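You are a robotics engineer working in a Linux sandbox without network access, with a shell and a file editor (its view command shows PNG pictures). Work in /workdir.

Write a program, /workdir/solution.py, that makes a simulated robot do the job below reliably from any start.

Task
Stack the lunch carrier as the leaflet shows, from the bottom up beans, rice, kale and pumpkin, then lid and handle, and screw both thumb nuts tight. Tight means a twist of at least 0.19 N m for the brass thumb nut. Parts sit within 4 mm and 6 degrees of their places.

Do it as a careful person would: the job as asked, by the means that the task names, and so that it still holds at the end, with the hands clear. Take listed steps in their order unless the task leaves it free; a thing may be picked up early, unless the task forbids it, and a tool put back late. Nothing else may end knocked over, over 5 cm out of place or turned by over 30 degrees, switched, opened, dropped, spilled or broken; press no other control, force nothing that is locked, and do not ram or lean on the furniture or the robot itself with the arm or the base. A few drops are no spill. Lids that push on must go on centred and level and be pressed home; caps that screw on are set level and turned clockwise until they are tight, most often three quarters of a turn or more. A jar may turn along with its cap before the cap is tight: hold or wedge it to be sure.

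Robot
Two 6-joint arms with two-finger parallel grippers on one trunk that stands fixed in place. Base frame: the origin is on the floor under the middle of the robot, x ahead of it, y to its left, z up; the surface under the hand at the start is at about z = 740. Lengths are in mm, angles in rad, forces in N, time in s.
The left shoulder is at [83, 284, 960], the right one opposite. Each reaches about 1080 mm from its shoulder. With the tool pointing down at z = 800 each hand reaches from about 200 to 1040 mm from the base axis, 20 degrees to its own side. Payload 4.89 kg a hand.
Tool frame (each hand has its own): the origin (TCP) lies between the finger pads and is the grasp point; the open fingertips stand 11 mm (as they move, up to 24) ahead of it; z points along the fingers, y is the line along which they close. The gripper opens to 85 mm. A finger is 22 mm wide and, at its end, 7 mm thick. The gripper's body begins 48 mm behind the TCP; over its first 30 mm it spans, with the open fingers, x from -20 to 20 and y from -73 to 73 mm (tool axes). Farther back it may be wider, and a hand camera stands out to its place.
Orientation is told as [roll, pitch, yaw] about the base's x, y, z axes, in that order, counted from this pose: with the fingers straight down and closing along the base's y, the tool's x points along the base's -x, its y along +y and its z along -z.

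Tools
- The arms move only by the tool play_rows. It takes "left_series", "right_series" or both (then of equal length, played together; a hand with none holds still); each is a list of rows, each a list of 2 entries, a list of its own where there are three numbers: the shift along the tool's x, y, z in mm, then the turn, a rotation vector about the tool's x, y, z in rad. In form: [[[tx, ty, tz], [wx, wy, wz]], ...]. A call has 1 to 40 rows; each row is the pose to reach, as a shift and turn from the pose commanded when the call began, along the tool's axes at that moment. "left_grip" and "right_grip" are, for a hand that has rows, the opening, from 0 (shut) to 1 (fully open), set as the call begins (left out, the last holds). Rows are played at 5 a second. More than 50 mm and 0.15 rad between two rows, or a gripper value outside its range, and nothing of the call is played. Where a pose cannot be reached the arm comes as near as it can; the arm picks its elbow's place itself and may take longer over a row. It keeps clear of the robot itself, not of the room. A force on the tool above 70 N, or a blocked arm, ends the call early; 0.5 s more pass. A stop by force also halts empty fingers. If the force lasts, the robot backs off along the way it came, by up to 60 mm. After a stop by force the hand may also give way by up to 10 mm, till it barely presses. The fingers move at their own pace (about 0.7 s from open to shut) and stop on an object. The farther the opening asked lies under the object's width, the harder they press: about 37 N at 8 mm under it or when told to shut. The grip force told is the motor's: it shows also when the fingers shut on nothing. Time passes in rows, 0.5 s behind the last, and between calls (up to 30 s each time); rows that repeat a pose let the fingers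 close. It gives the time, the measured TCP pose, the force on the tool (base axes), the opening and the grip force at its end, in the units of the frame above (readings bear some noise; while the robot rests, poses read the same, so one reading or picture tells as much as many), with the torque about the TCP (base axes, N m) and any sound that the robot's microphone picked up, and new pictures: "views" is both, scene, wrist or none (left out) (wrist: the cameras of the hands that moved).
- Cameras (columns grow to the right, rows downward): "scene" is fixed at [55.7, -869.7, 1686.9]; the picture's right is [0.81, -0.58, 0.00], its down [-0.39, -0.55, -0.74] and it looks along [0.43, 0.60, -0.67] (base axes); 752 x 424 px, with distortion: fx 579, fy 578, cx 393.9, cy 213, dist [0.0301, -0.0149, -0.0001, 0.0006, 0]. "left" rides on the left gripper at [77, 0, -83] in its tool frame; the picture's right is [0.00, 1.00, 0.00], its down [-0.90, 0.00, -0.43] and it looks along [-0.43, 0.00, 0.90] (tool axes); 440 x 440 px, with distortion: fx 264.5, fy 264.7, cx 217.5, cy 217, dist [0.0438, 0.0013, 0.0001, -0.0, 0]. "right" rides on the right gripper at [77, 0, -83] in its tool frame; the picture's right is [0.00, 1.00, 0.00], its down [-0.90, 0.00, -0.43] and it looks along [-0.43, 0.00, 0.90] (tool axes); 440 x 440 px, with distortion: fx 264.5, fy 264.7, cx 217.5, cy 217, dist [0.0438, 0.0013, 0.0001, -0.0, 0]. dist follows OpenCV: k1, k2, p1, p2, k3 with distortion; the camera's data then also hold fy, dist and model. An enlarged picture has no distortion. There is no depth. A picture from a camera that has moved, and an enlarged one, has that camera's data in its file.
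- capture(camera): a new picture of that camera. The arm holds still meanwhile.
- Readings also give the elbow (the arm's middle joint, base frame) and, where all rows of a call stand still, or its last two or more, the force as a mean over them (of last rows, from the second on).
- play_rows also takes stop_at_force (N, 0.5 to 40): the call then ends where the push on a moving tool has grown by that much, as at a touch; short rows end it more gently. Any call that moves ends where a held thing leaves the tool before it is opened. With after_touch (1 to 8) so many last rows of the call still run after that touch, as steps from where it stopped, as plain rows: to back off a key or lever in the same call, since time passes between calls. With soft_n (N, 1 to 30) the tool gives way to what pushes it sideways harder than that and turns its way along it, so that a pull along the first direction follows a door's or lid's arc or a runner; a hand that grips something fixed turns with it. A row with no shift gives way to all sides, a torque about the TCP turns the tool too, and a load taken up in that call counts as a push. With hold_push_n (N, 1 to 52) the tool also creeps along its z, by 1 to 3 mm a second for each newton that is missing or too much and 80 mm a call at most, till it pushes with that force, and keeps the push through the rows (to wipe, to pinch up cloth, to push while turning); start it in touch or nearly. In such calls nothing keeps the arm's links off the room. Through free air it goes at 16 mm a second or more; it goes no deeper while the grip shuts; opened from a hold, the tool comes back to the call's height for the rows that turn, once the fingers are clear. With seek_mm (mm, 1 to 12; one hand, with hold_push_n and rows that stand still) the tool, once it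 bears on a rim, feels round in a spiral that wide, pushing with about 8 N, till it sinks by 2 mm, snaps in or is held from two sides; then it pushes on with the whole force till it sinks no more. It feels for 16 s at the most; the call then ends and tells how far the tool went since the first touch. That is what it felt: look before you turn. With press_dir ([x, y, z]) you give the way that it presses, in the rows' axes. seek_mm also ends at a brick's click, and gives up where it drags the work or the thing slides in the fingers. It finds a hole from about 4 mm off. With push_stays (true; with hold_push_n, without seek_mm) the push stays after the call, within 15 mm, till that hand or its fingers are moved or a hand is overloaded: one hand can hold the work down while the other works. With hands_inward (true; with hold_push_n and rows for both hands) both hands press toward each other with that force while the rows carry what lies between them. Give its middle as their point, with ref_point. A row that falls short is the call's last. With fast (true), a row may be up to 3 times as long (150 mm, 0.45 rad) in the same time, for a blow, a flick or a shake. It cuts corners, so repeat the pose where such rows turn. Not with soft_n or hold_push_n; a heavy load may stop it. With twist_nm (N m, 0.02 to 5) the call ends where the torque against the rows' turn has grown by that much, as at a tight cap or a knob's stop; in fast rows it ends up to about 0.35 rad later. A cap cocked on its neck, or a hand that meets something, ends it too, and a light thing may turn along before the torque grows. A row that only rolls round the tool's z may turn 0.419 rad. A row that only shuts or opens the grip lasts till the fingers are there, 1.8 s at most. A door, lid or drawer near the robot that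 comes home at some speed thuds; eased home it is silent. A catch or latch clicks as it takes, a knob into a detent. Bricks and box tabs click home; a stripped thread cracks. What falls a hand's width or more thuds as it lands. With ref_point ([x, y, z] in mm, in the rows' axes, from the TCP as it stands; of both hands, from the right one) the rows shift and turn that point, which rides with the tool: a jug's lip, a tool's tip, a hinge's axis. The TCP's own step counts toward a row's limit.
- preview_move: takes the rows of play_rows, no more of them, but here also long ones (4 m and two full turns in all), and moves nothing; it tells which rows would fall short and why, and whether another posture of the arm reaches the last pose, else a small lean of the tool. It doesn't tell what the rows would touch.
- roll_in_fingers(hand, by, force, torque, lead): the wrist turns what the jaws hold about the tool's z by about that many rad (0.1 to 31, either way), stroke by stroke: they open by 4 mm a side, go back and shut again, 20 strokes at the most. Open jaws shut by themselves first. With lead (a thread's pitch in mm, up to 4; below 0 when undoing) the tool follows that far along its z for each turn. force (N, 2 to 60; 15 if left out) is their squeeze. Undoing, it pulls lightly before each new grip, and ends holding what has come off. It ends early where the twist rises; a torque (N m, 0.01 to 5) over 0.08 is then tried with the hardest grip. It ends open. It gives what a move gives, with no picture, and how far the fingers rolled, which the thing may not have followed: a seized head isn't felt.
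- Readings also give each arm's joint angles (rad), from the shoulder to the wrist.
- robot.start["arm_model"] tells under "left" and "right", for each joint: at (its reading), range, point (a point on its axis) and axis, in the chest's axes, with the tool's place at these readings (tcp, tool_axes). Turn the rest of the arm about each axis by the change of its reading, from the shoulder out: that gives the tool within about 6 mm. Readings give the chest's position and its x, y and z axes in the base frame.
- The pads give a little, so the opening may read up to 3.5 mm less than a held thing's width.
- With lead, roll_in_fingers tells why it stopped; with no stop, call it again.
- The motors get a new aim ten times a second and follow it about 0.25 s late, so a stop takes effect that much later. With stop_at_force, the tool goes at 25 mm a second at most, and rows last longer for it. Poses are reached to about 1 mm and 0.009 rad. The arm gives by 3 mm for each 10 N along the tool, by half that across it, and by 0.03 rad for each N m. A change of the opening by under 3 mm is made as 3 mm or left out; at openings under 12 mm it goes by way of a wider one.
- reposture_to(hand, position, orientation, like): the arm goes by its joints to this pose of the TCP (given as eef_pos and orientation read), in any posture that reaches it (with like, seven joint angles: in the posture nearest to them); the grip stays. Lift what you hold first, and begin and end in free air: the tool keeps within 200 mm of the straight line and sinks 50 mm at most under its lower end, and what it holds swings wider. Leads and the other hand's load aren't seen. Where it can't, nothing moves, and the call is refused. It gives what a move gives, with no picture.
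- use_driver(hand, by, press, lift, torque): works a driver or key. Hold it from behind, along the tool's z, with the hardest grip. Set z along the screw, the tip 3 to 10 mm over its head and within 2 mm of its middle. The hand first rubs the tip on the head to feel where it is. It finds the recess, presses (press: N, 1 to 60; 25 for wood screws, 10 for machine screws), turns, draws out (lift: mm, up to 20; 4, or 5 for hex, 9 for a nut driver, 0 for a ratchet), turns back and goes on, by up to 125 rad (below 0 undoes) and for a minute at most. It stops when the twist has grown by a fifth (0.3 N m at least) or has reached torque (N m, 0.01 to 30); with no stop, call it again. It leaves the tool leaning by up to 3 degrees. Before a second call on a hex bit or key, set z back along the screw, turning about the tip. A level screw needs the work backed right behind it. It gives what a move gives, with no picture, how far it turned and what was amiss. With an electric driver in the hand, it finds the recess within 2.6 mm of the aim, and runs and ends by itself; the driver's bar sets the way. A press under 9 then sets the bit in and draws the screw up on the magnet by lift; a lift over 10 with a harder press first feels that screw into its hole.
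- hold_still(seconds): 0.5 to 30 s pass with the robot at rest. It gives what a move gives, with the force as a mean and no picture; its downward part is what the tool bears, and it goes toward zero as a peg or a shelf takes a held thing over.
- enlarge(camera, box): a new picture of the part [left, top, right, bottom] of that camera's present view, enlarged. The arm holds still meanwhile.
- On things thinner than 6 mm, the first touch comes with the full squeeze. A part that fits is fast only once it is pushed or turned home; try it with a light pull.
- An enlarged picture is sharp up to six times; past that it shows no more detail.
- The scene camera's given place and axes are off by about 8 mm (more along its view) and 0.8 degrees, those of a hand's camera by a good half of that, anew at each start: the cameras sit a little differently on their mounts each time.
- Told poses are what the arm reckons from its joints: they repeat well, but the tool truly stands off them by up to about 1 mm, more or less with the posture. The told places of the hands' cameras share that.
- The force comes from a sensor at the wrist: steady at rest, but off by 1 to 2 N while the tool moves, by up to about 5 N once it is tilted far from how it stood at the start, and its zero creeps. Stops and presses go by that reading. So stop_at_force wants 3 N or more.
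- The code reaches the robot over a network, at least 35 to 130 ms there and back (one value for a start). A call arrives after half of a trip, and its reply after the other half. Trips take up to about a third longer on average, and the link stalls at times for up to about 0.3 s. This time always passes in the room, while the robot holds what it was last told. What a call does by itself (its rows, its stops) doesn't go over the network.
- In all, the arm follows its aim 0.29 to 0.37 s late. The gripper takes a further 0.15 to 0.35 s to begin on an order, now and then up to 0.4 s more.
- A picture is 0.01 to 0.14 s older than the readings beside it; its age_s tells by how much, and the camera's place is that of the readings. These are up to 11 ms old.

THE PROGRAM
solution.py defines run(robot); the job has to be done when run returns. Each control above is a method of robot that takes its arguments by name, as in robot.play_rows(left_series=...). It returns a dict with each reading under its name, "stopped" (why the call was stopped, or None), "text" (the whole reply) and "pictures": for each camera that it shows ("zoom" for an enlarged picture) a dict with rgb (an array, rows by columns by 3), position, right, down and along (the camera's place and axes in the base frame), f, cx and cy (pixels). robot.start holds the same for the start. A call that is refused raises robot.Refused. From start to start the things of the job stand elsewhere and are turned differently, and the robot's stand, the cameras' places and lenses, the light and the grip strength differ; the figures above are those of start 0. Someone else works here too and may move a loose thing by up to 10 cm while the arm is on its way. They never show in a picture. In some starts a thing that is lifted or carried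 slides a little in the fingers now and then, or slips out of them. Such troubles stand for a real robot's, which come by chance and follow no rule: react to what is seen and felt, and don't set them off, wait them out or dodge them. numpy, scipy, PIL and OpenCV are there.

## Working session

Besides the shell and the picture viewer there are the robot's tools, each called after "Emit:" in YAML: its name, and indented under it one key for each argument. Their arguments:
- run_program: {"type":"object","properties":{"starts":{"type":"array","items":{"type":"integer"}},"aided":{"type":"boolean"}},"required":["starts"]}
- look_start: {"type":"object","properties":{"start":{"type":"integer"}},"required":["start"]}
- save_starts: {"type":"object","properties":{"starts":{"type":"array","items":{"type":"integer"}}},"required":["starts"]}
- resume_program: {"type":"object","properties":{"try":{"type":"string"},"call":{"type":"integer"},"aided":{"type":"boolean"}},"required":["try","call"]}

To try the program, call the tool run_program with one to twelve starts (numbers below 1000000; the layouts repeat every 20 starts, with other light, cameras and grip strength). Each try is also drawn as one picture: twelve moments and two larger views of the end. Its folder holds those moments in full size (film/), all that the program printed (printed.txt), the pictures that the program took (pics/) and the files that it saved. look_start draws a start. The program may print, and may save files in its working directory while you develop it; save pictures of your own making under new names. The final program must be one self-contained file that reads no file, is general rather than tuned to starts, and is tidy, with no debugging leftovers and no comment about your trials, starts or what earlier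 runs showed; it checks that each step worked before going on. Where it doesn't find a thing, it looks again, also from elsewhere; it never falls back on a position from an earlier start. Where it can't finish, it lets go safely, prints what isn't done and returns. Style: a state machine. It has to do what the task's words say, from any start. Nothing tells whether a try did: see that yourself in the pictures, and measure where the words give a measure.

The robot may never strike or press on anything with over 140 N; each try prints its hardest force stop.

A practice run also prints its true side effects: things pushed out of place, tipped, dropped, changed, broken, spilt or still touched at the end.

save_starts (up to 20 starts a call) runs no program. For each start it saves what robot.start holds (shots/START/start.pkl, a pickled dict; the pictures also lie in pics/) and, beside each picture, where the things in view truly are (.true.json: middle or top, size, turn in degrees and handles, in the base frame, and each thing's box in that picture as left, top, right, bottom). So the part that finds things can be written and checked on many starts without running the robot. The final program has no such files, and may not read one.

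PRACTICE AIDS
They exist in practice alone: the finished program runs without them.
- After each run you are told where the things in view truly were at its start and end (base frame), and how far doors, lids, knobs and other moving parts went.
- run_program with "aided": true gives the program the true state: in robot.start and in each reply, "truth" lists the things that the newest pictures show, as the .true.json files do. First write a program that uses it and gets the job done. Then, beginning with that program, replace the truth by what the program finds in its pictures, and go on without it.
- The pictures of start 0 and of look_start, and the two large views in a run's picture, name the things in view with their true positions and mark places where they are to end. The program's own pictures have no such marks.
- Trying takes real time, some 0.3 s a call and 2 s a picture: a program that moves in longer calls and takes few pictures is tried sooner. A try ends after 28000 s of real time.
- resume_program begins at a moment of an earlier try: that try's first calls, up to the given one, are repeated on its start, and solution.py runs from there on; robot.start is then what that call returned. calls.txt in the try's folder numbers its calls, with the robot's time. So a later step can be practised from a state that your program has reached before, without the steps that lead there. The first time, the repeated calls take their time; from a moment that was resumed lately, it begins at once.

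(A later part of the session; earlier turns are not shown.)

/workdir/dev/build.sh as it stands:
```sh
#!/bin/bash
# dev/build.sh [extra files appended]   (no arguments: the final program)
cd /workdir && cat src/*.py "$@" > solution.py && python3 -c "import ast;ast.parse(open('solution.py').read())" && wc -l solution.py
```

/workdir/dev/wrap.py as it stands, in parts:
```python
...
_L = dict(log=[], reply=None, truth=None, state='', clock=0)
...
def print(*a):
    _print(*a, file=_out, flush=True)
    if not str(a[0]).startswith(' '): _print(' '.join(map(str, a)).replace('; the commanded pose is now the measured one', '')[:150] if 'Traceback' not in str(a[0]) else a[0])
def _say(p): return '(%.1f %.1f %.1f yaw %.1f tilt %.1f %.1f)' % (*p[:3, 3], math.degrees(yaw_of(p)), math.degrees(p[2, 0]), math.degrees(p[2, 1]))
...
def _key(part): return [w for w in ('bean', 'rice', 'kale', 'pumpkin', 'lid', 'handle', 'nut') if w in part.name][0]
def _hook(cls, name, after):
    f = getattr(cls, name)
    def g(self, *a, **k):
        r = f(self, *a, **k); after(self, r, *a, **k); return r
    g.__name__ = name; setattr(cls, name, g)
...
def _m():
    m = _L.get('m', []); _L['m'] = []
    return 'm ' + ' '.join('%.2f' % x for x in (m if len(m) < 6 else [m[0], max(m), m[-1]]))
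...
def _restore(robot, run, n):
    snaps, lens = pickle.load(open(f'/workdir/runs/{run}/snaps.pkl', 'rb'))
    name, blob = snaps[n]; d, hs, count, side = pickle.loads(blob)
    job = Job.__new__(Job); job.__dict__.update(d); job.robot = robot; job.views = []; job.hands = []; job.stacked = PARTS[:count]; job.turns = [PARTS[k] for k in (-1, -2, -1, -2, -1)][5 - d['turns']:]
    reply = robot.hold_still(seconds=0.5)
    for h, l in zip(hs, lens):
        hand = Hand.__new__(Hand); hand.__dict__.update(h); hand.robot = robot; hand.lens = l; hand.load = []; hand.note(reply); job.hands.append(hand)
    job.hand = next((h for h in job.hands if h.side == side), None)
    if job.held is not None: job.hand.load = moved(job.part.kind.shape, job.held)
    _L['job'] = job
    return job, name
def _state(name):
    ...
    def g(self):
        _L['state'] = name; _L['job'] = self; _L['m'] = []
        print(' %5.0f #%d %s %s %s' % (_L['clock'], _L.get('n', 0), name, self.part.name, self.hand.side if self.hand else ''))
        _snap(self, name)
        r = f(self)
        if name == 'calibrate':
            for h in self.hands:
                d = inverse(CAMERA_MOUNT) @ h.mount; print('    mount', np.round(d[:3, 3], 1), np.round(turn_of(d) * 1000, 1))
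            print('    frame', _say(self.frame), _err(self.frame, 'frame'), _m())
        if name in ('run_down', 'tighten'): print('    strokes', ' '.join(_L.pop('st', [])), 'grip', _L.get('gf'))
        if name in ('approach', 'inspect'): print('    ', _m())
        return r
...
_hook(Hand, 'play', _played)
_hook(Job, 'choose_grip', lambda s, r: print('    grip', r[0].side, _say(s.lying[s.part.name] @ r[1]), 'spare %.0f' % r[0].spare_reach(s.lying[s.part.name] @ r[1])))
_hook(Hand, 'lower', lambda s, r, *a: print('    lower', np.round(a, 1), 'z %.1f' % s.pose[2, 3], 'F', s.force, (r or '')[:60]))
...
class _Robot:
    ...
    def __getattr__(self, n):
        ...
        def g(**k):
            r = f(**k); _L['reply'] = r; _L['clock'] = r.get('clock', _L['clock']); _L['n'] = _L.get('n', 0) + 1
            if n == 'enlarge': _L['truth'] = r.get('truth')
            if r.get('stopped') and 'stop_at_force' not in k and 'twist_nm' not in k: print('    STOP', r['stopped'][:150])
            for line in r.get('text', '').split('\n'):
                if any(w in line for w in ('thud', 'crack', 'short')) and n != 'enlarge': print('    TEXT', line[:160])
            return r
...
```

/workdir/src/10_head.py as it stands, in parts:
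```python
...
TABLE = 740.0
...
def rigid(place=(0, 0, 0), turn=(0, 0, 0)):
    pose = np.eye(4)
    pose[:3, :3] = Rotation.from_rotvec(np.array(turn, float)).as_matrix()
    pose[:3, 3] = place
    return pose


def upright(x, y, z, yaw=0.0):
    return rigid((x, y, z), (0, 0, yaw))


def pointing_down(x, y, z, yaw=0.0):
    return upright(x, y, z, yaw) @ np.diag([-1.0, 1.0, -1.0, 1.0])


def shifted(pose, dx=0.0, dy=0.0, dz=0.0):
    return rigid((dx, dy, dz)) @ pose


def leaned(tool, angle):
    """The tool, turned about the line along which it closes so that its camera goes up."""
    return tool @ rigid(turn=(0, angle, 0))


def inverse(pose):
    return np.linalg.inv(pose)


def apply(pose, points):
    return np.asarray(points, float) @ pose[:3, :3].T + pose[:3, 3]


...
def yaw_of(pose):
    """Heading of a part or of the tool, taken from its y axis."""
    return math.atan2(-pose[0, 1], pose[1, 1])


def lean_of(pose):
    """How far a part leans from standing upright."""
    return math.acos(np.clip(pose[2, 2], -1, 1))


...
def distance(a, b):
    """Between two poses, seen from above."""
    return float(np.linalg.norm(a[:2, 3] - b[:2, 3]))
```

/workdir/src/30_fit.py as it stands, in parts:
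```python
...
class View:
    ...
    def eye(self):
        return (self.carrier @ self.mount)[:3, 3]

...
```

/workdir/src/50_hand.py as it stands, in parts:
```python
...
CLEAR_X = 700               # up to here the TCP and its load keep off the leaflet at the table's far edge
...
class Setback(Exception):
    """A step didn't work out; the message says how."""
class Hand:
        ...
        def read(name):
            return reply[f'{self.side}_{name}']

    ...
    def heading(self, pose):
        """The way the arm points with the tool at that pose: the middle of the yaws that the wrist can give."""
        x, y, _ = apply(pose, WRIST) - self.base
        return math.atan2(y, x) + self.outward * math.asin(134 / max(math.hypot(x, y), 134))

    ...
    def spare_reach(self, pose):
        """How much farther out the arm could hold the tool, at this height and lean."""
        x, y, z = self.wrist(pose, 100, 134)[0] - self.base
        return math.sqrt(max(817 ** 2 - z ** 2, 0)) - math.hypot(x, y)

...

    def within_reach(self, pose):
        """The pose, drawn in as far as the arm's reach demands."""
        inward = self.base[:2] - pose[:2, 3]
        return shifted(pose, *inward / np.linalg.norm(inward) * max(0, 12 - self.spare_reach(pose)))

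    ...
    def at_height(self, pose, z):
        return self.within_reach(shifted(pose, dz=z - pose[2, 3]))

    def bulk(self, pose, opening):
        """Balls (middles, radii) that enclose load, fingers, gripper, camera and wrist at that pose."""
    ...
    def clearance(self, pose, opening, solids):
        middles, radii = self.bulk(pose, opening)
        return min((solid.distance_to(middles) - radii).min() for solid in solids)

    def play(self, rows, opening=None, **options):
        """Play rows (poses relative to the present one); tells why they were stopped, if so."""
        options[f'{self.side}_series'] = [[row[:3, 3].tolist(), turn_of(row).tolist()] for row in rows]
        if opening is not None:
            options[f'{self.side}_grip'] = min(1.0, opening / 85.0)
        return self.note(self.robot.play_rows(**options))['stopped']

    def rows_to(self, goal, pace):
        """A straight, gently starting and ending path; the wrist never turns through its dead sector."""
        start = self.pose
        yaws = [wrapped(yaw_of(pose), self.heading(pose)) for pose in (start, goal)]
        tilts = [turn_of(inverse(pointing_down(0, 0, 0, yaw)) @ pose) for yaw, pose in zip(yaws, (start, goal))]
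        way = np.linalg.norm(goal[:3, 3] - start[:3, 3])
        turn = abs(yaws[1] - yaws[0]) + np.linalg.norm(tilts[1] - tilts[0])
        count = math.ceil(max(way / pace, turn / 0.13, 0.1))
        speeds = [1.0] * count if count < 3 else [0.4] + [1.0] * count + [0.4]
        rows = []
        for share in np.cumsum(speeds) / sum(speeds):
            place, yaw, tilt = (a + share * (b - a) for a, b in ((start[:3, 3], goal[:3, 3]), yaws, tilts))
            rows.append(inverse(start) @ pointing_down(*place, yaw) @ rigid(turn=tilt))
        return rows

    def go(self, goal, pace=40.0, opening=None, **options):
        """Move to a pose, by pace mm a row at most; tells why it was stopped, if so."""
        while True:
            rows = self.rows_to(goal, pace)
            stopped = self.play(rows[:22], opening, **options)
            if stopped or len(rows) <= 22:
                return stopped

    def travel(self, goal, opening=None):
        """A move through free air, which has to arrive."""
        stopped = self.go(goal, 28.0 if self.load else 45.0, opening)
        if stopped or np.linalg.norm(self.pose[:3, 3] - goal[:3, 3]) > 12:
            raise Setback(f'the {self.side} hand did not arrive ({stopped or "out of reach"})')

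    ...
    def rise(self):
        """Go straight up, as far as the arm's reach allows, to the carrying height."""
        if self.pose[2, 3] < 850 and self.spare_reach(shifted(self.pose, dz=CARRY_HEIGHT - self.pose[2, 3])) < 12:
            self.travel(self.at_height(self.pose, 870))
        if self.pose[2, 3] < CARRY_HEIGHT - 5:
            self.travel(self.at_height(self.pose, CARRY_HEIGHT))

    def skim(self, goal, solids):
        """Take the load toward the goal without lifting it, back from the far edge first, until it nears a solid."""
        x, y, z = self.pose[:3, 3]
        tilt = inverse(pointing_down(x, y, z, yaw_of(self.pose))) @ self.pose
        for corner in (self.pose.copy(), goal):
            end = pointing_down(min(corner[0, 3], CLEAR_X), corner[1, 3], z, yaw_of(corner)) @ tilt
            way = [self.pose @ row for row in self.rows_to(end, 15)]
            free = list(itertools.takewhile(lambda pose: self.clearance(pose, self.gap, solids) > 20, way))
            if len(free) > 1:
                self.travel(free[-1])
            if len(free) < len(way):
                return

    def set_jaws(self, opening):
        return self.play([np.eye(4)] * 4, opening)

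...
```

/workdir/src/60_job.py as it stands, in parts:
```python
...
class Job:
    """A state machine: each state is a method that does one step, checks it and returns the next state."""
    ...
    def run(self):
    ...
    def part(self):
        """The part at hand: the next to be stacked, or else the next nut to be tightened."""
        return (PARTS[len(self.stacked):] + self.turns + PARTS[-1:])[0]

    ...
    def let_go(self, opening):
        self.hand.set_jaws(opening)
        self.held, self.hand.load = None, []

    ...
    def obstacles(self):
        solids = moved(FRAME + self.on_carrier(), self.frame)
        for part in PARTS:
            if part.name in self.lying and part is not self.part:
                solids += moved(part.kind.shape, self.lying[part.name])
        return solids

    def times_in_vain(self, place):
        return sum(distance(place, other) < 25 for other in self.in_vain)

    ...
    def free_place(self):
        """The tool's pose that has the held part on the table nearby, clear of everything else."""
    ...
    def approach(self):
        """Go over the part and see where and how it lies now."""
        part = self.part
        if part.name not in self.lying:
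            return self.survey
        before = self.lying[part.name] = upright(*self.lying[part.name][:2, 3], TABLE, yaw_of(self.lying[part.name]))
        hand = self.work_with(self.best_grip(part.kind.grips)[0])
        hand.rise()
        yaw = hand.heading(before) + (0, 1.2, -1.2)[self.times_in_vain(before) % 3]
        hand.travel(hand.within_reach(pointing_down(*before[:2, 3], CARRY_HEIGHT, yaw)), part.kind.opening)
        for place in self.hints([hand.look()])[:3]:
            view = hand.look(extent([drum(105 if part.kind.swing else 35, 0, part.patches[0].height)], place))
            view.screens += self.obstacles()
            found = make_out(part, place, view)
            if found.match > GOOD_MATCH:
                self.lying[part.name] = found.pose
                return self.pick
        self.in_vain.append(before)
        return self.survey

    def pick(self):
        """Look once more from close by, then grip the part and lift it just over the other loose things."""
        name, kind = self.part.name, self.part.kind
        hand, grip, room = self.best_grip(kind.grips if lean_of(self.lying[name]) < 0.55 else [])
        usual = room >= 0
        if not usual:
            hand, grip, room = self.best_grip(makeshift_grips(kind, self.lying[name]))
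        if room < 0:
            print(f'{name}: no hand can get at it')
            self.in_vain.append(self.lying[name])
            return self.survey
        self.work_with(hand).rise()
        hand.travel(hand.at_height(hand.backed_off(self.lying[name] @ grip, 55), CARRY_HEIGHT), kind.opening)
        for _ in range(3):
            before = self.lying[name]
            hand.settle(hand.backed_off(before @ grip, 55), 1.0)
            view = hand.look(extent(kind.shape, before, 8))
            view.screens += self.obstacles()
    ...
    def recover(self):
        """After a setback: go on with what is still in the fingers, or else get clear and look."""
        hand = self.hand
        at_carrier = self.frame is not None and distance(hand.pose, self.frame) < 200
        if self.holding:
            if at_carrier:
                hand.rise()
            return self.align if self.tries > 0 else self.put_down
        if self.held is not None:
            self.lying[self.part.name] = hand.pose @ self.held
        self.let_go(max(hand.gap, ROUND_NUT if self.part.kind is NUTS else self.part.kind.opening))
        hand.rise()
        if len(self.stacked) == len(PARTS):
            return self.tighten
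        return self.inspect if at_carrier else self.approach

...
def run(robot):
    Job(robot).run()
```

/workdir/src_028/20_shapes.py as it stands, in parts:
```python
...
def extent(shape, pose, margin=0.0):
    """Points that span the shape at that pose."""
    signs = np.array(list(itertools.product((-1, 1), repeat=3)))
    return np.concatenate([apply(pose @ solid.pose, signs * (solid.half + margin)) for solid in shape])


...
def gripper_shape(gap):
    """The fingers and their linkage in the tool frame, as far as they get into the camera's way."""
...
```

```bash
cd /workdir && python3 - <<'E'
f = 'src/60_job.py'
def sub(a, b, count=1):
    s = open(f).read()
    assert a in s, a
    open(f, 'w').write(s.replace(a, b, count))
sub('''    def times_in_vain(self, place):''', '''    def place_of_part(self):
        """The spot on the table where the present part's core was last seen."""
        pose = self.lying[self.part.name]
        return upright(*apply(pose, (0, 0, self.part.kind.core))[:2], TABLE, yaw_of(pose))

    def times_in_vain(self, place):''')
sub("upright(*self.lying[part.name][:2, 3], TABLE, yaw_of(self.lying[part.name]))", "self.place_of_part()")
sub("self.in_vain.append(self.lying[name])", "self.in_vain.append(self.place_of_part())")
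sub("""                self.in_vain.append(before)
                raise""", """                self.in_vain.append(self.place_of_part())
                raise""")
sub("""        at_carrier = self.frame is not None and distance(hand.pose, self.frame) < 200
        if self.holding:
            if at_carrier:
                hand.rise()
""", """        if self.holding:
            hand.rise()
""")
sub("""            self.lying[self.part.name] = hand.pose @ self.held
        self.let_go(max""", """            self.lying[self.part.name] = hand.pose @ self.held
        at_carrier = self.frame is not None and distance(hand.pose, self.frame) < 200
        self.let_go(max""")
f = 'dev/wrap.py'
s = open(f).read()
i = s.index("_hook(Job, 'choose_grip'"); j = s.index('\n', i)
s = s[:i] + '''_hook(Job, 'best_grip', lambda s, r, g: _L['state'] == 'pick' and print('    grip', r[0].side, r[1] is not None and _say(s.lying[s.part.name] @ r[1]), 'room %.0f' % r[2]))
_hook(Hand, 'skim', lambda s, r, goal, solids: print('    skim to', _say(s.pose), 'left %.0f' % distance(s.pose, goal)))
def _tr(part, pose):
    ts = [t for t in _L['truth'] or [] if _key(part) in t['name']]
    t = min(ts, key=lambda t: np.linalg.norm(np.array(t['centre']) - pose[:3, 3]), default=None)
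    return t and 'true %s tilt %s yaw %s z %s' % (t['centre'], t['tilt'], t['yaw'], t['foot_top_z'])
_make_out, _refit = make_out, refit
def refit(kind, guess, *a):
    r = _refit(kind, guess, *a); _L.setdefault('r', []).append('%.0f:%.2f/%.0f' % (math.degrees(lean_of(r.pose)), r.match, r.evidence)); return r
def make_out(part, place, view):
    _L['r'] = []; r = _make_out(part, place, view)
    print('    made out', ' '.join(_L.pop('r')), 'at', np.round(apply(r.pose, (0, 0, part.kind.core))), _tr(part, r.pose)); return r''' + s[j:]
s = s.replace("        if name in ('approach', 'inspect'): print('    ', _m())", "        if name == 'inspect': print('    ', _m())\n        if name == 'pick': print('    close', ' '.join(_L.pop('r', [])))")
s = s.replace("job = Job.__new__(Job); job.__dict__.update(d);", "job = Job.__new__(Job); job.__dict__.update(tries=3, in_vain=[], surveys=0, steps=0); job.__dict__.update(d);")
open(f, 'w').write(s)
E
cat > dev/h1.py <<'E'


import random
_H = dict(n=0)
def _dropper(plans):
    """plans: (lean, height over touching) for each forced drop"""
    real = Job.align
    def align(self):
        hand = self.hand
        if _H['n'] >= len(plans):
            print('HARNESS done'); _H['done'] = True
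            return self.give_up
        lean, height = plans[_H['n']]; _H['n'] += 1
        goal = self.free_place()
        x, y = goal[:2, 3] + np.random.uniform(-25, 25, 2)
        yaw = hand.heading(goal) + random.uniform(-1.2, 1.2)
        tool = leaned(pointing_down(x, y, 0, yaw), lean)
        tool = shifted(tool, dz=TABLE + height - extent(gripper_shape(hand.gap) + hand.load, tool)[:, 2].min())
        hand.rise(); hand.travel(hand.at_height(tool, 1050)); hand.travel(tool)
        hand.set_jaws(85); hand.play([np.eye(4)] * 4)
        print('HARNESS drop', _H['n'], lean, height, _say(hand.pose))
        self.steps = 0
        raise Setback('forced drop')
    Job.align = align
def _resume(robot, run, n):
    job, name = _restore(robot, run, n)
    job.start = getattr(job, name)
    job.run()
E
grep -n "approach" runs/028_start44/dev.txt | tail -5; grep -n "approach" runs/028_start46/dev.txt | tail -4
cat > dev/t4.py <<'E'
def _run(robot):
    _dropper([(1.1, 10), (0.75, 3), (1.1, 40), (1.1, 90), (1.0, 60), (1.1, 25)])
    _resume(robot, '028_start44', N)
E
```

```text
62:   233 #145 approach pumpkin tin right
77:   282 #178 approach lid left
92:   333 #212 approach handle right
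107:   376 #247 approach first nut right
120:   555 #329 approach second nut right
68:   276 #177 approach lid left
83:   318 #210 approach handle left
98:   366 #245 approach first nut right
111:   542 #321 approach second nut left
```

```bash
cd /workdir && sed -i "s/, N)/, 247)/" dev/t4.py && dev/build.sh dev/wrap.py dev/h1.py dev/t4.py
```

```text
1427 solution.py
```

Emit:
resume_program:
  try: "028_start44"
  call: 247
  aided: true

```text
start 44: the program ran to its end; ended at 379 s after 1 calls; force stops 0; side effects: none; picture: runs/029_start44/film.png
truly, at the start (base frame, mm): lunch carrier frame middle [547.0, -143.0, 834.0], turned 50.0 degrees; blue bean tin middle [655.0, -432.0, 761.0], turned -81.0 degrees; red rice tin middle [725.0, 56.0, 761.0], turned -177.0 degrees; yellow kale tin middle [430.0, -379.0, 761.0], turned -60.0 degrees; green pumpkin tin middle [702.0, 319.0, 761.0], turned -23.0 degrees; lunch carrier lid middle [736.0, -107.0, 758.0], turned -75.0 degrees; lunch carrier handle middle [770.0, -310.0, 774.0], turned -101.0 degrees; brass thumb nut middle [463.0, 115.0, 748.0], turned 135.0 degrees; brass thumb nut middle [652.0, 191.0, 748.0], turned -24.0 degrees; lunch carrier leaflet middle [936.0, -277.0, 873.0], turned -88.0 degrees
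truly, at the end (base frame, mm): lunch carrier frame middle [547.0, -143.0, 834.0], turned 50.0 degrees; blue bean tin middle [546.0, -143.0, 773.0], turned -129.0 degrees; red rice tin middle [546.0, -143.0, 809.0], turned -130.0 degrees; yellow kale tin middle [547.0, -143.0, 845.0], turned 50.0 degrees; green pumpkin tin middle [547.0, -142.0, 881.0], turned 51.0 degrees; lunch carrier lid middle [548.0, -143.0, 914.0], turned -130.0 degrees; lunch carrier handle middle [547.0, -142.0, 944.0], turned -130.0 degrees; brass thumb nut middle [463.0, 115.0, 748.0], turned 135.0 degrees; brass thumb nut middle [652.0, 191.0, 748.0], turned -24.0 degrees; lunch carrier leaflet middle [936.0, -277.0, 873.0], turned -88.0 degrees
Traceback (most recent call last):
  File "solution.py", line 1393, in run
    try: _run(_Robot(robot))
         ~~~~^^^^^^^^^^^^^^^
  File "solution.py", line 1427, in _run
    _resume(robot, '028_start44', 247)
    ~~~~~~~^^^^^^^^^^^^^^^^^^^^^^^^^^^
  File "solution.py", line 1424, in _resume
    job.run()
    ~~~~~~~^^
  File "solution.py", line 777, in run
    state = state()
  File "solution.py", line 1341, in g
    _snap(self, name)
    ~~~~~^^^^^^^^^^^^
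  File "solution.py", line 1323, in _snap
    _L.setdefault('snaps', {}).setdefault(_L.get('n', 0), (name, pickle.dumps((d, hs, len(job.stacked), job.hand and job.hand.side))))
                                                                 ~~~~~~~~~~~~^^^^^^^^^^^^^^^^^^^^^^^^^^^^^^^^^^^^^^^^^^^^^^^^^^^^^^^
_pickle.PicklingError: Can't pickle <class '<run_path>.Job'>: import of module '<run_path>' failed

end clock 378.8 calls 1 pictures 0
```

```bash
cd /workdir && sed -i "s/    job.start = getattr(job, name)/    Job.start = getattr(Job, name)/" dev/h1.py && dev/build.sh dev/wrap.py dev/h1.py dev/t4.py
```

```text
1427 solution.py
```

Emit:
resume_program:
  try: "028_start44"
  call: 247
  aided: true

```text
start 44: the program ran to its end; ended at 421 s after 28 calls; force stops 0; side effects: carrier nut1 is still touched; picture: runs/030_start44/film.png
truly, at the start (base frame, mm): lunch carrier frame middle [547.0, -143.0, 834.0], turned 50.0 degrees; blue bean tin middle [655.0, -432.0, 761.0], turned -81.0 degrees; red rice tin middle [725.0, 56.0, 761.0], turned -177.0 degrees; yellow kale tin middle [430.0, -379.0, 761.0], turned -60.0 degrees; green pumpkin tin middle [702.0, 319.0, 761.0], turned -23.0 degrees; lunch carrier lid middle [736.0, -107.0, 758.0], turned -75.0 degrees; lunch carrier handle middle [770.0, -310.0, 774.0], turned -101.0 degrees; brass thumb nut middle [463.0, 115.0, 748.0], turned 135.0 degrees; brass thumb nut middle [652.0, 191.0, 748.0], turned -24.0 degrees; lunch carrier leaflet middle [936.0, -277.0, 873.0], turned -88.0 degrees
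truly, at the end (base frame, mm): lunch carrier frame middle [547.0, -143.0, 834.0], turned 50.0 degrees; blue bean tin middle [546.0, -143.0, 773.0], turned -129.0 degrees; red rice tin middle [546.0, -143.0, 809.0], turned -130.0 degrees; yellow kale tin middle [547.0, -143.0, 845.0], turned 50.0 degrees; green pumpkin tin middle [547.0, -142.0, 881.0], turned 51.0 degrees; lunch carrier lid middle [548.0, -143.0, 914.0], turned -130.0 degrees; lunch carrier handle middle [547.0, -142.0, 944.0], turned -130.0 degrees; brass thumb nut middle [463.0, 115.0, 748.0], turned 135.0 degrees; brass thumb nut middle [340.0, -494.0, 1162.0], turned -69.0 degrees
first nut: the right hand did not arrive (out of reach)
first nut: the right hand did not arrive (out of reach)
first nut: the right hand did not arrive (out of reach)
first nut: the right hand did not arrive (out of reach)
first nut: the right hand did not arrive (out of reach)
first nut: the right hand did not arrive (out of reach)
HARNESS done
first nut: the right hand did not arrive (out of reach)
Not done: the first nut is not in its place.
Not done: the second nut is not in its place.
end clock 420.9 calls 28 pictures 4
```

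```bash
cd /workdir && cut -c1-200 runs/030_start44/dev.txt | head -24; sed -n '8,30p' runs/030_start44/calls.txt | cut -c1-200
```

```text
   379 #1 approach first nut right
    made out 0:0.98/148 45:0.42/-23 90:0.40/-38 180:0.64/57 at [651. 191. 751.] true [652.0, 191.0, 748.0] tilt 0 yaw -24.0 z [740.0, 757.0]
   383 #5 pick first nut right
    grip right (651.2 190.7 766.5 yaw 45.0 tilt 0.0 0.0) room 68
    held (-0.4 -0.4 27.0 yaw 45.0 tilt 0.5 0.0) gap 25.7 err[0.4 0.4 -0.1 0.0] m 0.99 0.92
    close 0:0.99/239
    TEXT right hand out of reach, approached as far as the arm can: row 4 (row 4: joint 3 at its end (1 is at the shoulder); short by 10.0 mm and 0.087 rad)
first nut: the right hand did not arrive (out of reach)
   404 #20 recover first nut right
    TEXT right hand out of reach, approached as far as the arm can: row 2 (row 2: joint 3 at its end (1 is at the shoulder); short by 1.0 mm and 0.087 rad)
first nut: the right hand did not arrive (out of reach)
   406 #21 recover first nut right
    TEXT right hand out of reach, approached as far as the arm can: row 2 (row 2: joint 3 at its end (1 is at the shoulder); short by 5.0 mm and 0.087 rad)
first nut: the right hand did not arrive (out of reach)
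   408 #22 recover first nut right
    TEXT right hand out of reach, approached as far as the arm can: row 2 (row 2: joint 3 at its end (1 is at the shoulder); short by 8.0 mm and 0.087 rad)
first nut: the right hand did not arrive (out of reach)
   409 #23 recover first nut right
    TEXT right hand out of reach, approached as far as the arm can: row 2 (row 2: joint 3 at its end (1 is at the shoulder); short by 7.0 mm and 0.087 rad)
first nut: the right hand did not arrive (out of reach)
   411 #24 recover first nut right
    TEXT right hand out of reach, approached as far as the arm can: row 2 (row 2: joint 3 at its end (1 is at the shoulder); short by 9.0 mm and 0.052 rad)
first nut: the right hand did not arrive (out of reach)
   412 #25 recover first nut right
8 13.6 s enlarge
9 15.9 s play_rows
10 19.0 s play_rows
11 19.1 s enlarge
12 21.1 s play_rows
13 21.2 s enlarge
14 26.7 s play_rows
15 26.8 s enlarge
16 29.7 s play_rows
17 29.8 s enlarge
18 32.6 s play_rows
19 32.6 s enlarge
20 34.5 s play_rows
21 34.5 s enlarge
22 37.5 s play_rows
23 37.5 s enlarge
24 40.4 s play_rows
25 40.4 s enlarge
26 45.4 s play_rows
27 49.8 s play_rows
28 49.9 s enlarge
29 53.0 s play_rows
30 53.1 s enlarge
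```

```bash
cd /workdir && python3 - <<'E'
f='dev/wrap.py'; s=open(f).read()
s=s.replace("print('    TEXT', line[:160])","print('    TEXT', line[:160], *([r.get(_L['job'].hand.side + k) for k in ('_eef_pos', '_orientation', '_joint angles')] if 'short' in line else []))")
open(f,'w').write(s)
E
tail -32 runs/030_start44/dev.txt | cut -c1-170 | head -22; tail -32 runs/030_start44/calls.txt | head -3; ls runs/030_start44/film
```

```text
    made out 0:0.98/148 45:0.42/-23 90:0.40/-38 180:0.64/57 at [651. 191. 751.] true [652.0, 191.0, 748.0] tilt 0 yaw -24.0 z [740.0, 757.0]
   383 #5 pick first nut right
    grip right (651.2 190.7 766.5 yaw 45.0 tilt 0.0 0.0) room 68
    held (-0.4 -0.4 27.0 yaw 45.0 tilt 0.5 0.0) gap 25.7 err[0.4 0.4 -0.1 0.0] m 0.99 0.92
    close 0:0.99/239
    TEXT right hand out of reach, approached as far as the arm can: row 4 (row 4: joint 3 at its end (1 is at the shoulder); short by 10.0 mm and 0.087 rad)
first nut: the right hand did not arrive (out of reach)
   404 #20 recover first nut right
    TEXT right hand out of reach, approached as far as the arm can: row 2 (row 2: joint 3 at its end (1 is at the shoulder); short by 1.0 mm and 0.087 rad)
first nut: the right hand did not arrive (out of reach)
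   406 #21 recover first nut right
    TEXT right hand out of reach, approached as far as the arm can: row 2 (row 2: joint 3 at its end (1 is at the shoulder); short by 5.0 mm and 0.087 rad)
first nut: the right hand did not arrive (out of reach)
   408 #22 recover first nut right
    TEXT right hand out of reach, approached as far as the arm can: row 2 (row 2: joint 3 at its end (1 is at the shoulder); short by 8.0 mm and 0.087 rad)
first nut: the right hand did not arrive (out of reach)
   409 #23 recover first nut right
    TEXT right hand out of reach, approached as far as the arm can: row 2 (row 2: joint 3 at its end (1 is at the shoulder); short by 7.0 mm and 0.087 rad)
first nut: the right hand did not arrive (out of reach)
   411 #24 recover first nut right
    TEXT right hand out of reach, approached as far as the arm can: row 2 (row 2: joint 3 at its end (1 is at the shoulder); short by 9.0 mm and 0.052 rad)
first nut: the right hand did not arrive (out of reach)
244 374.2 s play_rows
245 375.9 s play_rows
246 376.0 s enlarge
00_376s.png
01_376s.png
02_398s.png
03_398s.png
04_398s.png
05_398s.png
06_419s.png
07_419s.png
08_419s.png
09_419s.png
10_421s.png
11_421s.png
```

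View /workdir/runs/030_start44/film.png

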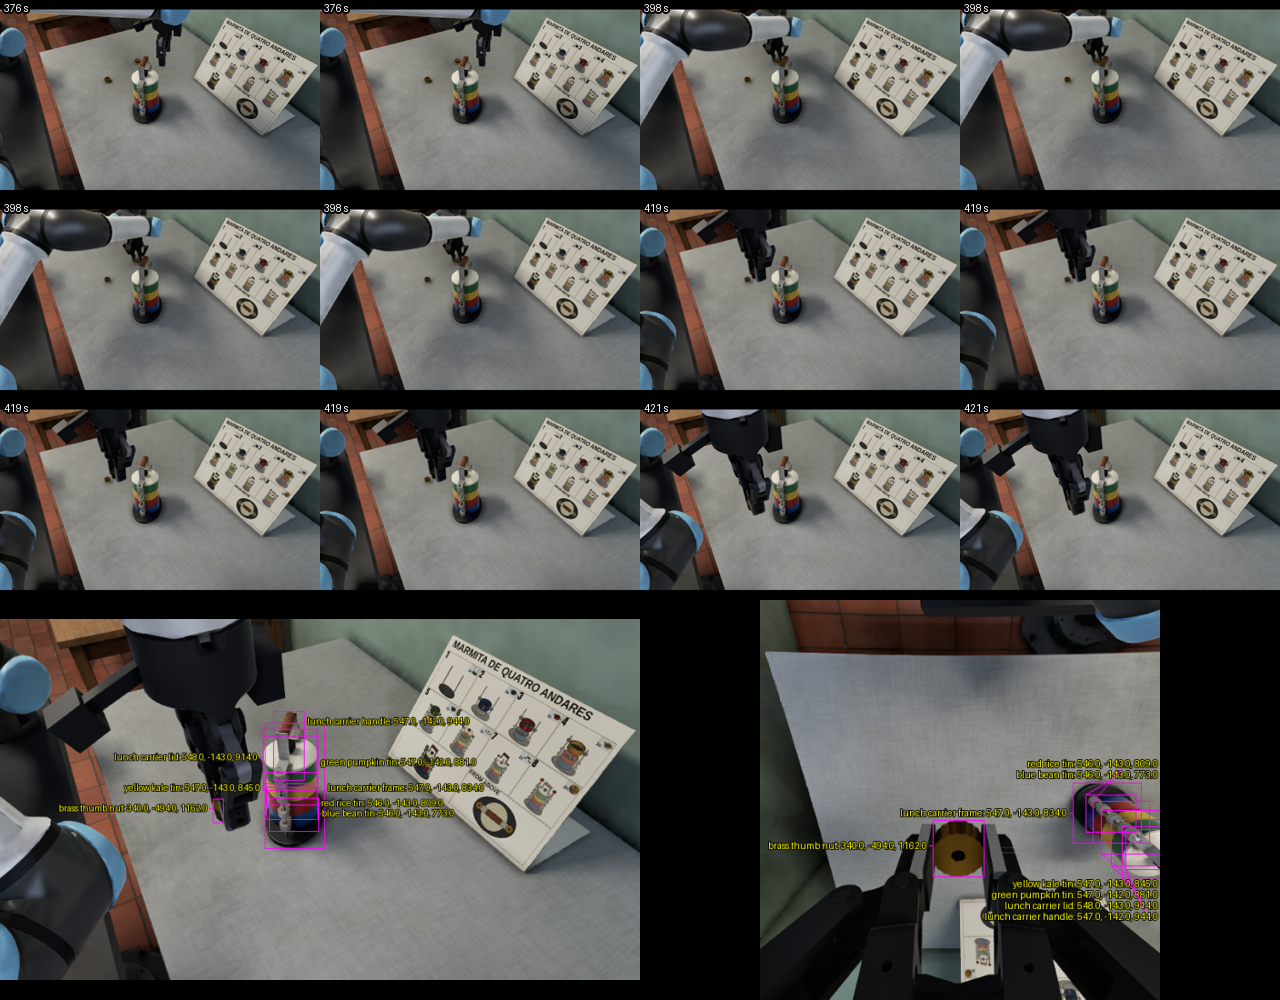

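```bash
cd /workdir && python3 - <<'E'
f = 'src/50_hand.py'
def sub(a, b, count=1):
    s = open(f).read()
    assert a in s, a
    open(f, 'w').write(s.replace(a, b, count))
sub("    def within_reach(self, pose):", "    def within_reach(self, pose, margin=12.0):")
sub("max(0, 12 - self.spare_reach(pose))", "max(0, margin - self.spare_reach(pose))")
sub("""        rows = []
        for share""", """        margin, rows = min(12, self.spare_reach(start), self.spare_reach(goal)), []
        for share""")
sub("rows.append(inverse(start) @ pointing_down(*place, yaw) @ rigid(turn=tilt))", "rows.append(inverse(start) @ self.within_reach(pointing_down(*place, yaw) @ rigid(turn=tilt), margin))")
E
dev/build.sh dev/wrap.py dev/h1.py dev/t4.py
```

```text
1427 solution.py
```

Emit:
resume_program:
  try: "028_start44"
  call: 247
  aided: true

```text
start 44: the program ran to its end; ended at 446 s after 37 calls; force stops 0; side effects: carrier nut1 is still touched; picture: runs/031_start44/film.png
truly, at the start (base frame, mm): lunch carrier frame middle [547.0, -143.0, 834.0], turned 50.0 degrees; blue bean tin middle [655.0, -432.0, 761.0], turned -81.0 degrees; red rice tin middle [725.0, 56.0, 761.0], turned -177.0 degrees; yellow kale tin middle [430.0, -379.0, 761.0], turned -60.0 degrees; green pumpkin tin middle [702.0, 319.0, 761.0], turned -23.0 degrees; lunch carrier lid middle [736.0, -107.0, 758.0], turned -75.0 degrees; lunch carrier handle middle [770.0, -310.0, 774.0], turned -101.0 degrees; brass thumb nut middle [463.0, 115.0, 748.0], turned 135.0 degrees; brass thumb nut middle [652.0, 191.0, 748.0], turned -24.0 degrees; lunch carrier leaflet middle [936.0, -277.0, 873.0], turned -88.0 degrees
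truly, at the end (base frame, mm): lunch carrier frame middle [547.0, -143.0, 834.0], turned 50.0 degrees; blue bean tin middle [546.0, -143.0, 773.0], turned -129.0 degrees; red rice tin middle [546.0, -143.0, 809.0], turned -130.0 degrees; yellow kale tin middle [547.0, -143.0, 845.0], turned 50.0 degrees; green pumpkin tin middle [547.0, -142.0, 881.0], turned 51.0 degrees; lunch carrier lid middle [548.0, -143.0, 914.0], turned -130.0 degrees; lunch carrier handle middle [547.0, -142.0, 944.0], turned -130.0 degrees; brass thumb nut middle [463.0, 115.0, 748.0], turned 135.0 degrees; brass thumb nut middle [340.0, -493.0, 1162.0], turned -69.0 degrees
first nut: the right hand did not arrive (out of reach)
first nut: the right hand did not arrive (out of reach)
first nut: the right hand did not arrive (out of reach)
first nut: the right hand did not arrive (out of reach)
first nut: the right hand did not arrive (out of reach)
first nut: the right hand did not arrive (out of reach)
HARNESS done
first nut: the right hand did not arrive (out of reach)
Not done: the first nut is not in its place.
Not done: the second nut is not in its place.
end clock 445.7 calls 37 pictures 4
```

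```bash
cd /workdir && cut -c1-260 runs/031_start44/dev.txt | head -70
```

```text
   379 #1 approach first nut right
    made out 0:0.99/152 45:0.46/-11 90:0.37/-50 180:0.62/50 at [651. 191. 751.] true [652.0, 191.0, 748.0] tilt 0 yaw -24.0 z [740.0, 757.0]
   383 #5 pick first nut right
    grip right (651.5 190.9 766.5 yaw 45.0 tilt 0.0 0.0) room 68
    held (-0.2 -0.2 26.7 yaw 45.0 tilt 0.4 -0.0) gap 25.7 err[0.5 0.6 -0.7 0.0] m 0.99 0.88
    close 0:0.99/237
    TEXT right hand out of reach, approached as far as the arm can: row 4 (row 4: joint 3 at its end (1 is at the shoulder); short by 18.0 mm and 0.0 rad) [578.2, 131.2, 986.3] [0.002, 1.094, -0.384] [0.424, 1.292, 0.0, 0.019, 0.382, 0.873, 0.447]
first nut: the right hand did not arrive (out of reach)
   407 #18 recover first nut right
    TEXT right hand out of reach, approached as far as the arm can: row 6 (row 6: joint 3 at its end (1 is at the shoulder); short by 13.0 mm and 0.0 rad) [556.7, 81.2, 942.9] [0.004, 0.743, 0.857] [0.648, 1.279, 0.0, 0.019, 0.565, 1.709, -0.155]
first nut: the right hand did not arrive (out of reach)
   415 #21 recover first nut right
    TEXT right hand out of reach, approached as far as the arm can: row 3 (row 3: joint 3 at its end (1 is at the shoulder); short by 13.0 mm and 0.0 rad) [491.7, 32.7, 1013.4] [0.002, 1.098, 0.504] [0.569, 1.246, 0.0, 0.019, 0.169, 1.511, 0.03]
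first nut: the right hand did not arrive (out of reach)
   421 #24 recover first nut right
    TEXT right hand out of reach, approached as far as the arm can: row 2 (row 2: joint 3 at its end (1 is at the shoulder); short by 4.0 mm and 0.0 rad) [474.7, 31.5, 1030.0] [-0.005, 1.096, 0.791] [0.656, 1.215, 0.0, 0.04, 0.164, 1.695, -0.061]
first nut: the right hand did not arrive (out of reach)
   425 #27 recover first nut right
    TEXT right hand out of reach, approached as far as the arm can: row 3 (row 3: joint 3 at its end (1 is at the shoulder); short by 8.0 mm and 0.0 rad) [516.6, 45.5, 1010.1] [0.004, 0.998, 1.203] [0.731, 1.234, 0.0, 0.019, 0.309, 1.96, -0.271]
first nut: the right hand did not arrive (out of reach)
   430 #30 recover first nut right
    TEXT right hand out of reach, approached as far as the arm can: row 4 (row 4: joint 3 at its end (1 is at the shoulder); short by 26.0 mm and 0.0 rad) [526.7, 45.8, 996.2] [-0.002, 1.098, 0.129] [0.468, 1.258, 0.0, 0.045, 0.229, 1.272, 0.159]
first nut: the right hand did not arrive (out of reach)
   436 #33 recover first nut right
HARNESS done
   438 #34 give_up first nut right
   438 #34 put_down first nut right
    TEXT right hand out of reach, approached as far as the arm can: row 2 (row 2: joint 3 at its end (1 is at the shoulder); short by 23.0 mm and 0.07 rad) [510.8, 31.8, 1049.8] [0.0, 1.096, 0.157] [0.468, 1.178, 0.0, 0.066, 0.169, 1.297, 0.145]
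first nut: the right hand did not arrive (out of reach)
   440 #35 finish first nut right
Not done: the first nut is not in its place.
Not done: the second nut is not in its place.
end clock 445.7 calls 37 pictures 4
```

```bash
cd /workdir && python3 - <<'E'
def sub(f, a, b, count=1):
    s = open(f).read()
    assert a in s, a
    open(f, 'w').write(s.replace(a, b, count))
sub('src/50_hand.py', "end = pointing_down(min(corner[0, 3], CLEAR_X), corner[1, 3], z, yaw_of(corner)) @ tilt", "end = self.within_reach(pointing_down(min(corner[0, 3], CLEAR_X), corner[1, 3], z, yaw_of(corner)) @ tilt)")
sub('dev/h1.py', """        goal = self.free_place()
        x, y = goal[:2, 3] + np.random.uniform(-25, 25, 2)
        yaw = hand.heading(goal) + random.uniform(-1.2, 1.2)
        tool = leaned(pointing_down(x, y, 0, yaw), lean)
        tool = shifted(tool, dz=TABLE + height - extent(gripper_shape(hand.gap) + hand.load, tool)[:, 2].min())
""", """        while True:
            x, y = random.uniform(430, 620), random.uniform(-450, 450)
            yaw = hand.heading(upright(x, y, 0)) + random.uniform(-1.4, 1.4)
            tool = leaned(pointing_down(x, y, 0, yaw), lean)
            tool = shifted(tool, dz=TABLE + height - extent(gripper_shape(hand.gap) + hand.load, tool)[:, 2].min())
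            if hand.spare_reach(tool) > 60 and hand.clearance(tool, 85, self.obstacles()) > 60 and hand.bulk(tool, 85)[0][:, 0].max() < 780 and distance(tool, upright(*hand.base)) > 380: break
""")
E
dev/build.sh dev/wrap.py dev/h1.py dev/t4.py
```

```text
1428 solution.py
```

Emit:
resume_program:
  try: "028_start44"
  call: 247
  aided: true

```text
start 44: the program ran to its end; ended at 776 s after 211 calls; force stops 0; side effects: none; picture: runs/032_start44/film.png
truly, at the start (base frame, mm): lunch carrier frame middle [547.0, -143.0, 834.0], turned 50.0 degrees; blue bean tin middle [655.0, -432.0, 761.0], turned -81.0 degrees; red rice tin middle [725.0, 56.0, 761.0], turned -177.0 degrees; yellow kale tin middle [430.0, -379.0, 761.0], turned -60.0 degrees; green pumpkin tin middle [702.0, 319.0, 761.0], turned -23.0 degrees; lunch carrier lid middle [736.0, -107.0, 758.0], turned -75.0 degrees; lunch carrier handle middle [770.0, -310.0, 774.0], turned -101.0 degrees; brass thumb nut middle [463.0, 115.0, 748.0], turned 135.0 degrees; brass thumb nut middle [652.0, 191.0, 748.0], turned -24.0 degrees; lunch carrier leaflet middle [936.0, -277.0, 873.0], turned -88.0 degrees
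truly, at the end (base frame, mm): lunch carrier frame middle [547.0, -143.0, 834.0], turned 50.0 degrees; blue bean tin middle [546.0, -143.0, 773.0], turned -129.0 degrees; red rice tin middle [546.0, -143.0, 809.0], turned -130.0 degrees; yellow kale tin middle [547.0, -143.0, 845.0], turned 50.0 degrees; green pumpkin tin middle [547.0, -142.0, 881.0], turned 51.0 degrees; lunch carrier lid middle [548.0, -143.0, 914.0], turned -130.0 degrees; lunch carrier handle middle [547.0, -142.0, 944.0], turned -130.0 degrees; brass thumb nut middle [420.0, 40.0, 748.0], turned 137.0 degrees; brass thumb nut middle [611.0, -435.0, 753.0], turned 168.0 degrees
HARNESS drop 1 1.1 10 (610.5 -445.6 777.0 yaw -88.2 tilt 51.1 0.1)
first nut: forced drop
HARNESS drop 2 0.75 3 (587.4 430.6 770.6 yaw 4.5 tilt 39.1 -0.4)
first nut: forced drop
HARNESS drop 3 1.1 40 (484.6 261.9 804.3 yaw -6.3 tilt 51.1 -0.1)
first nut: forced drop
HARNESS drop 4 1.1 90 (570.8 -403.4 857.0 yaw -17.3 tilt 51.0 -0.3)
first nut: forced drop
HARNESS drop 5 1.0 60 (528.6 -426.3 826.9 yaw -43.0 tilt 48.2 0.0)
first nut: forced drop
HARNESS drop 6 1.1 25 (471.5 63.3 790.4 yaw 101.5 tilt 51.1 0.1)
first nut: forced drop
HARNESS done
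Not done: the first nut is not in its place.
Not done: the second nut is not in its place.
end clock 775.8 calls 211 pictures 44
```

```bash
cd /workdir && grep -v "forced drop\|recover" runs/032_start44/dev.txt | cut -c1-200 | head -90
```

```text
   379 #1 approach first nut right
    made out 0:0.99/150 45:0.42/-23 90:0.37/-50 180:0.64/58 at [651. 191. 751.] true [652.0, 191.0, 748.0] tilt 0 yaw -24.0 z [740.0, 757.0]
   383 #5 pick first nut right
    grip right (651.2 190.8 766.5 yaw 45.0 tilt 0.0 0.0) room 68
    held (-0.3 -0.3 27.3 yaw 45.0 tilt 0.1 -0.2) gap 25.7 err[0.3 0.0 -1.0 0.0] m 0.99 0.86
    close 0:0.99/239
HARNESS drop 1 1.1 10 (610.5 -445.6 777.0 yaw -88.2 tilt 51.1 0.1)
   418 #23 approach first nut right
    made out 0:0.41/-31 45:0.44/-21 90:0.37/-55 180:0.47/-15 170:0.50/-1 at [ 610. -440.  746.] true [611.0, -435.0, 753.0] tilt 90 yaw 168.0 z [735.0, 771.0]
    made out 0:0.46/-10 45:0.54/11 90:0.41/-27 180:0.42/-25 58:0.33/-51 at [ 881. -155.  753.] true [611.0, -435.0, 753.0] tilt 90 yaw 168.0 z [735.0, 771.0]
   424 #27 survey first nut right
   439 #36 list_parts first nut left
   439 #36 approach first nut left
    made out 0:0.93/141 45:0.48/-5 90:0.51/3 180:0.60/43 at [462. 115. 751.] true [463.0, 115.0, 748.0] tilt 0 yaw 135.0 z [740.0, 757.0]
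   444 #39 pick first nut left
    grip left (462.1 114.9 766.5 yaw -22.5 tilt 0.0 0.0) room 161
    held (0.3 -0.2 25.9 yaw -22.5 tilt 0.1 0.1) gap 25.7 err[0.5 0.2 0.6 0.0] m 0.91 0.91
    close 0:0.91/211
HARNESS drop 2 0.75 3 (587.4 430.6 770.6 yaw 4.5 tilt 39.1 -0.4)
   477 #55 approach first nut left
    made out 0:0.94/148 45:0.41/-30 90:0.38/-49 180:0.61/49 at [571. 430. 751.] true [572.0, 431.0, 748.0] tilt 0 yaw 163.0 z [740.0, 757.0]
   480 #58 pick first nut left
    grip left (571.3 430.3 766.5 yaw 22.5 tilt 0.0 0.0) room 348
    held (-0.0 -0.1 25.6 yaw 22.5 tilt 0.2 0.0) gap 25.7 err[-0.1 -0.2 0.1 0.0] m 0.95 0.92
    close 0:0.95/231
HARNESS drop 3 1.1 40 (484.6 261.9 804.3 yaw -6.3 tilt 51.1 -0.1)
   511 #76 approach first nut left
    made out 0:0.51/5 45:0.52/6 90:0.98/204 180:0.52/7 at [481. 262. 753.] true [479.0, 262.0, 753.0] tilt 90 yaw 81.0 z [735.0, 771.0]
   514 #79 pick first nut left
    grip left False room -inf
    grip right (487.4 260.8 768.5 yaw 171.4 tilt -24.9 0.0) room 120
    close 90:0.93/269
   540 #91 put_down first nut right
    skim to (490.7 206.6 818.4 yaw 140.3 tilt -24.8 0.2) left 181
    lower [66  5  5] z 770.0 F [ 0.  -1.6  0.2] 
    lower [16.   1.5  3. ] z 760.0 F [ 0.  -2.1  0.7] stopped in row 10 (right hand): the force on the tool change
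   564 #99 approach first nut right
    made out 0:0.99/148 45:0.47/-9 90:0.39/-39 180:0.66/64 at [406.  30. 751.] true [407.0, 30.0, 748.0] tilt 0 yaw -4.0 z [740.0, 757.0]
   567 #102 pick first nut right
    grip right (406.1 29.9 766.5 yaw 45.0 tilt 0.0 0.0) room 65
    held (-0.3 -0.3 27.0 yaw 45.0 tilt 0.2 0.0) gap 25.7 err[0.3 0.4 -0.2 0.0] m 0.97 0.93
    close 0:0.97/228
    TEXT heard: thud
HARNESS drop 4 1.1 90 (570.8 -403.4 857.0 yaw -17.3 tilt 51.0 -0.3)
   597 #118 approach first nut right
    made out 0:0.48/-8 45:0.57/25 90:0.97/195 180:0.42/-36 at [ 569. -401.  753.] true [567.0, -401.0, 753.0] tilt 90 yaw -107.0 z [736.0, 770.0]
   600 #121 pick first nut right
    grip right False room -inf
    grip right (579.8 -404.7 767.0 yaw -17.2 tilt 41.1 0.0) room 13
    close 90:0.96/345
   616 #131 put_down first nut right
    skim to (459.8 -480.3 804.8 yaw -27.5 tilt 41.3 0.1) left 0
    lower [66  5  5] z 776.8 F [0.1 0.1 0.4] 
    lower [16.   1.5  3. ] z 767.6 F [0.2 0.3 0.9] stopped in row 10 (right hand): the force on the tool change
   633 #137 approach first nut right
    made out 0:0.97/150 45:0.43/-23 90:0.41/-35 180:0.62/48 at [ 465. -485.  751.] true [465.0, -485.0, 748.0] tilt 0 yaw -99.0 z [740.0, 757.0]
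   635 #140 pick first nut right
    grip right (464.8 -484.8 766.5 yaw -22.5 tilt 0.0 0.0) room 111
    held (-0.6 0.2 26.8 yaw -22.5 tilt 0.3 -0.1) gap 25.2 err[0.8 -0.5 -0.3 0.0] m 0.96 0.91
    close 0:0.96/236
HARNESS drop 5 1.0 60 (528.6 -426.3 826.9 yaw -43.0 tilt 48.2 0.0)
   664 #155 approach first nut right
    made out 0:0.93/143 45:0.46/-15 90:0.38/-50 180:0.60/46 at [ 510. -410.  751.] true [510.0, -410.0, 748.0] tilt 0 yaw -98.0 z [740.0, 757.0]
   667 #158 pick first nut right
    grip right (509.6 -409.8 766.5 yaw -22.5 tilt 0.0 0.0) room 79
    held (-0.1 0.0 27.6 yaw -22.5 tilt 0.1 -0.1) gap 25.2 err[1.0 0.1 -0.6 0.0] m 0.97 0.90
    close 0:0.97/241
HARNESS drop 6 1.1 25 (471.5 63.3 790.4 yaw 101.5 tilt 51.1 0.1)
   700 #174 approach first nut right
    made out 0:0.47/-8 45:0.47/-9 90:0.90/152 180:0.50/2 at [473.  55. 753.] true [474.0, 52.0, 753.0] tilt 90 yaw 12.0 z [737.0, 769.0]
   705 #177 pick first nut right
    grip right False room -inf
    grip right (471.2 61.2 768.5 yaw -78.0 tilt -24.9 0.0) room 97
    close 90:0.91/259
   721 #184 put_down first nut right
    skim to (420.2 39.9 818.1 yaw 38.4 tilt -24.7 0.2) left 0
    lower [66  5  5] z 769.5 F [-0.1 -1.3 -0.1] 
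    lower [16.   1.5  3. ] z 760.0 F [-0.3 -1.5  0.5] stopped in row 10 (right hand): the force on the tool change
   740 #190 approach first nut right
    made out 0:0.98/144 45:0.52/7 90:0.38/-46 180:0.66/63 at [407.  30. 751.] true [407.0, 30.0, 748.0] tilt 0 yaw 144.0 z [740.0, 757.0]
   744 #193 pick first nut right
    grip right (406.7 29.8 766.5 yaw 45.0 tilt 0.0 0.0) room 65
    held (-0.2 -0.2 26.5 yaw 45.0 tilt 0.1 -0.1) gap 25.7 err[0.3 0.3 -0.2 0.0] m 0.96 0.90
    close 0:0.96/225
HARNESS done
   757 #203 give_up first nut right
   757 #203 put_down first nut right
    skim to (419.8 39.7 821.1 yaw 38.6 tilt -0.0 -0.1) left 0
    lower [66  5  5] z 775.4 F [0. 0. 0.] 
    lower [16.   1.5  3. ] z 766.1 F [-0.4  0.1  0.7] stopped in row 10 (right hand): the force on the tool change
```

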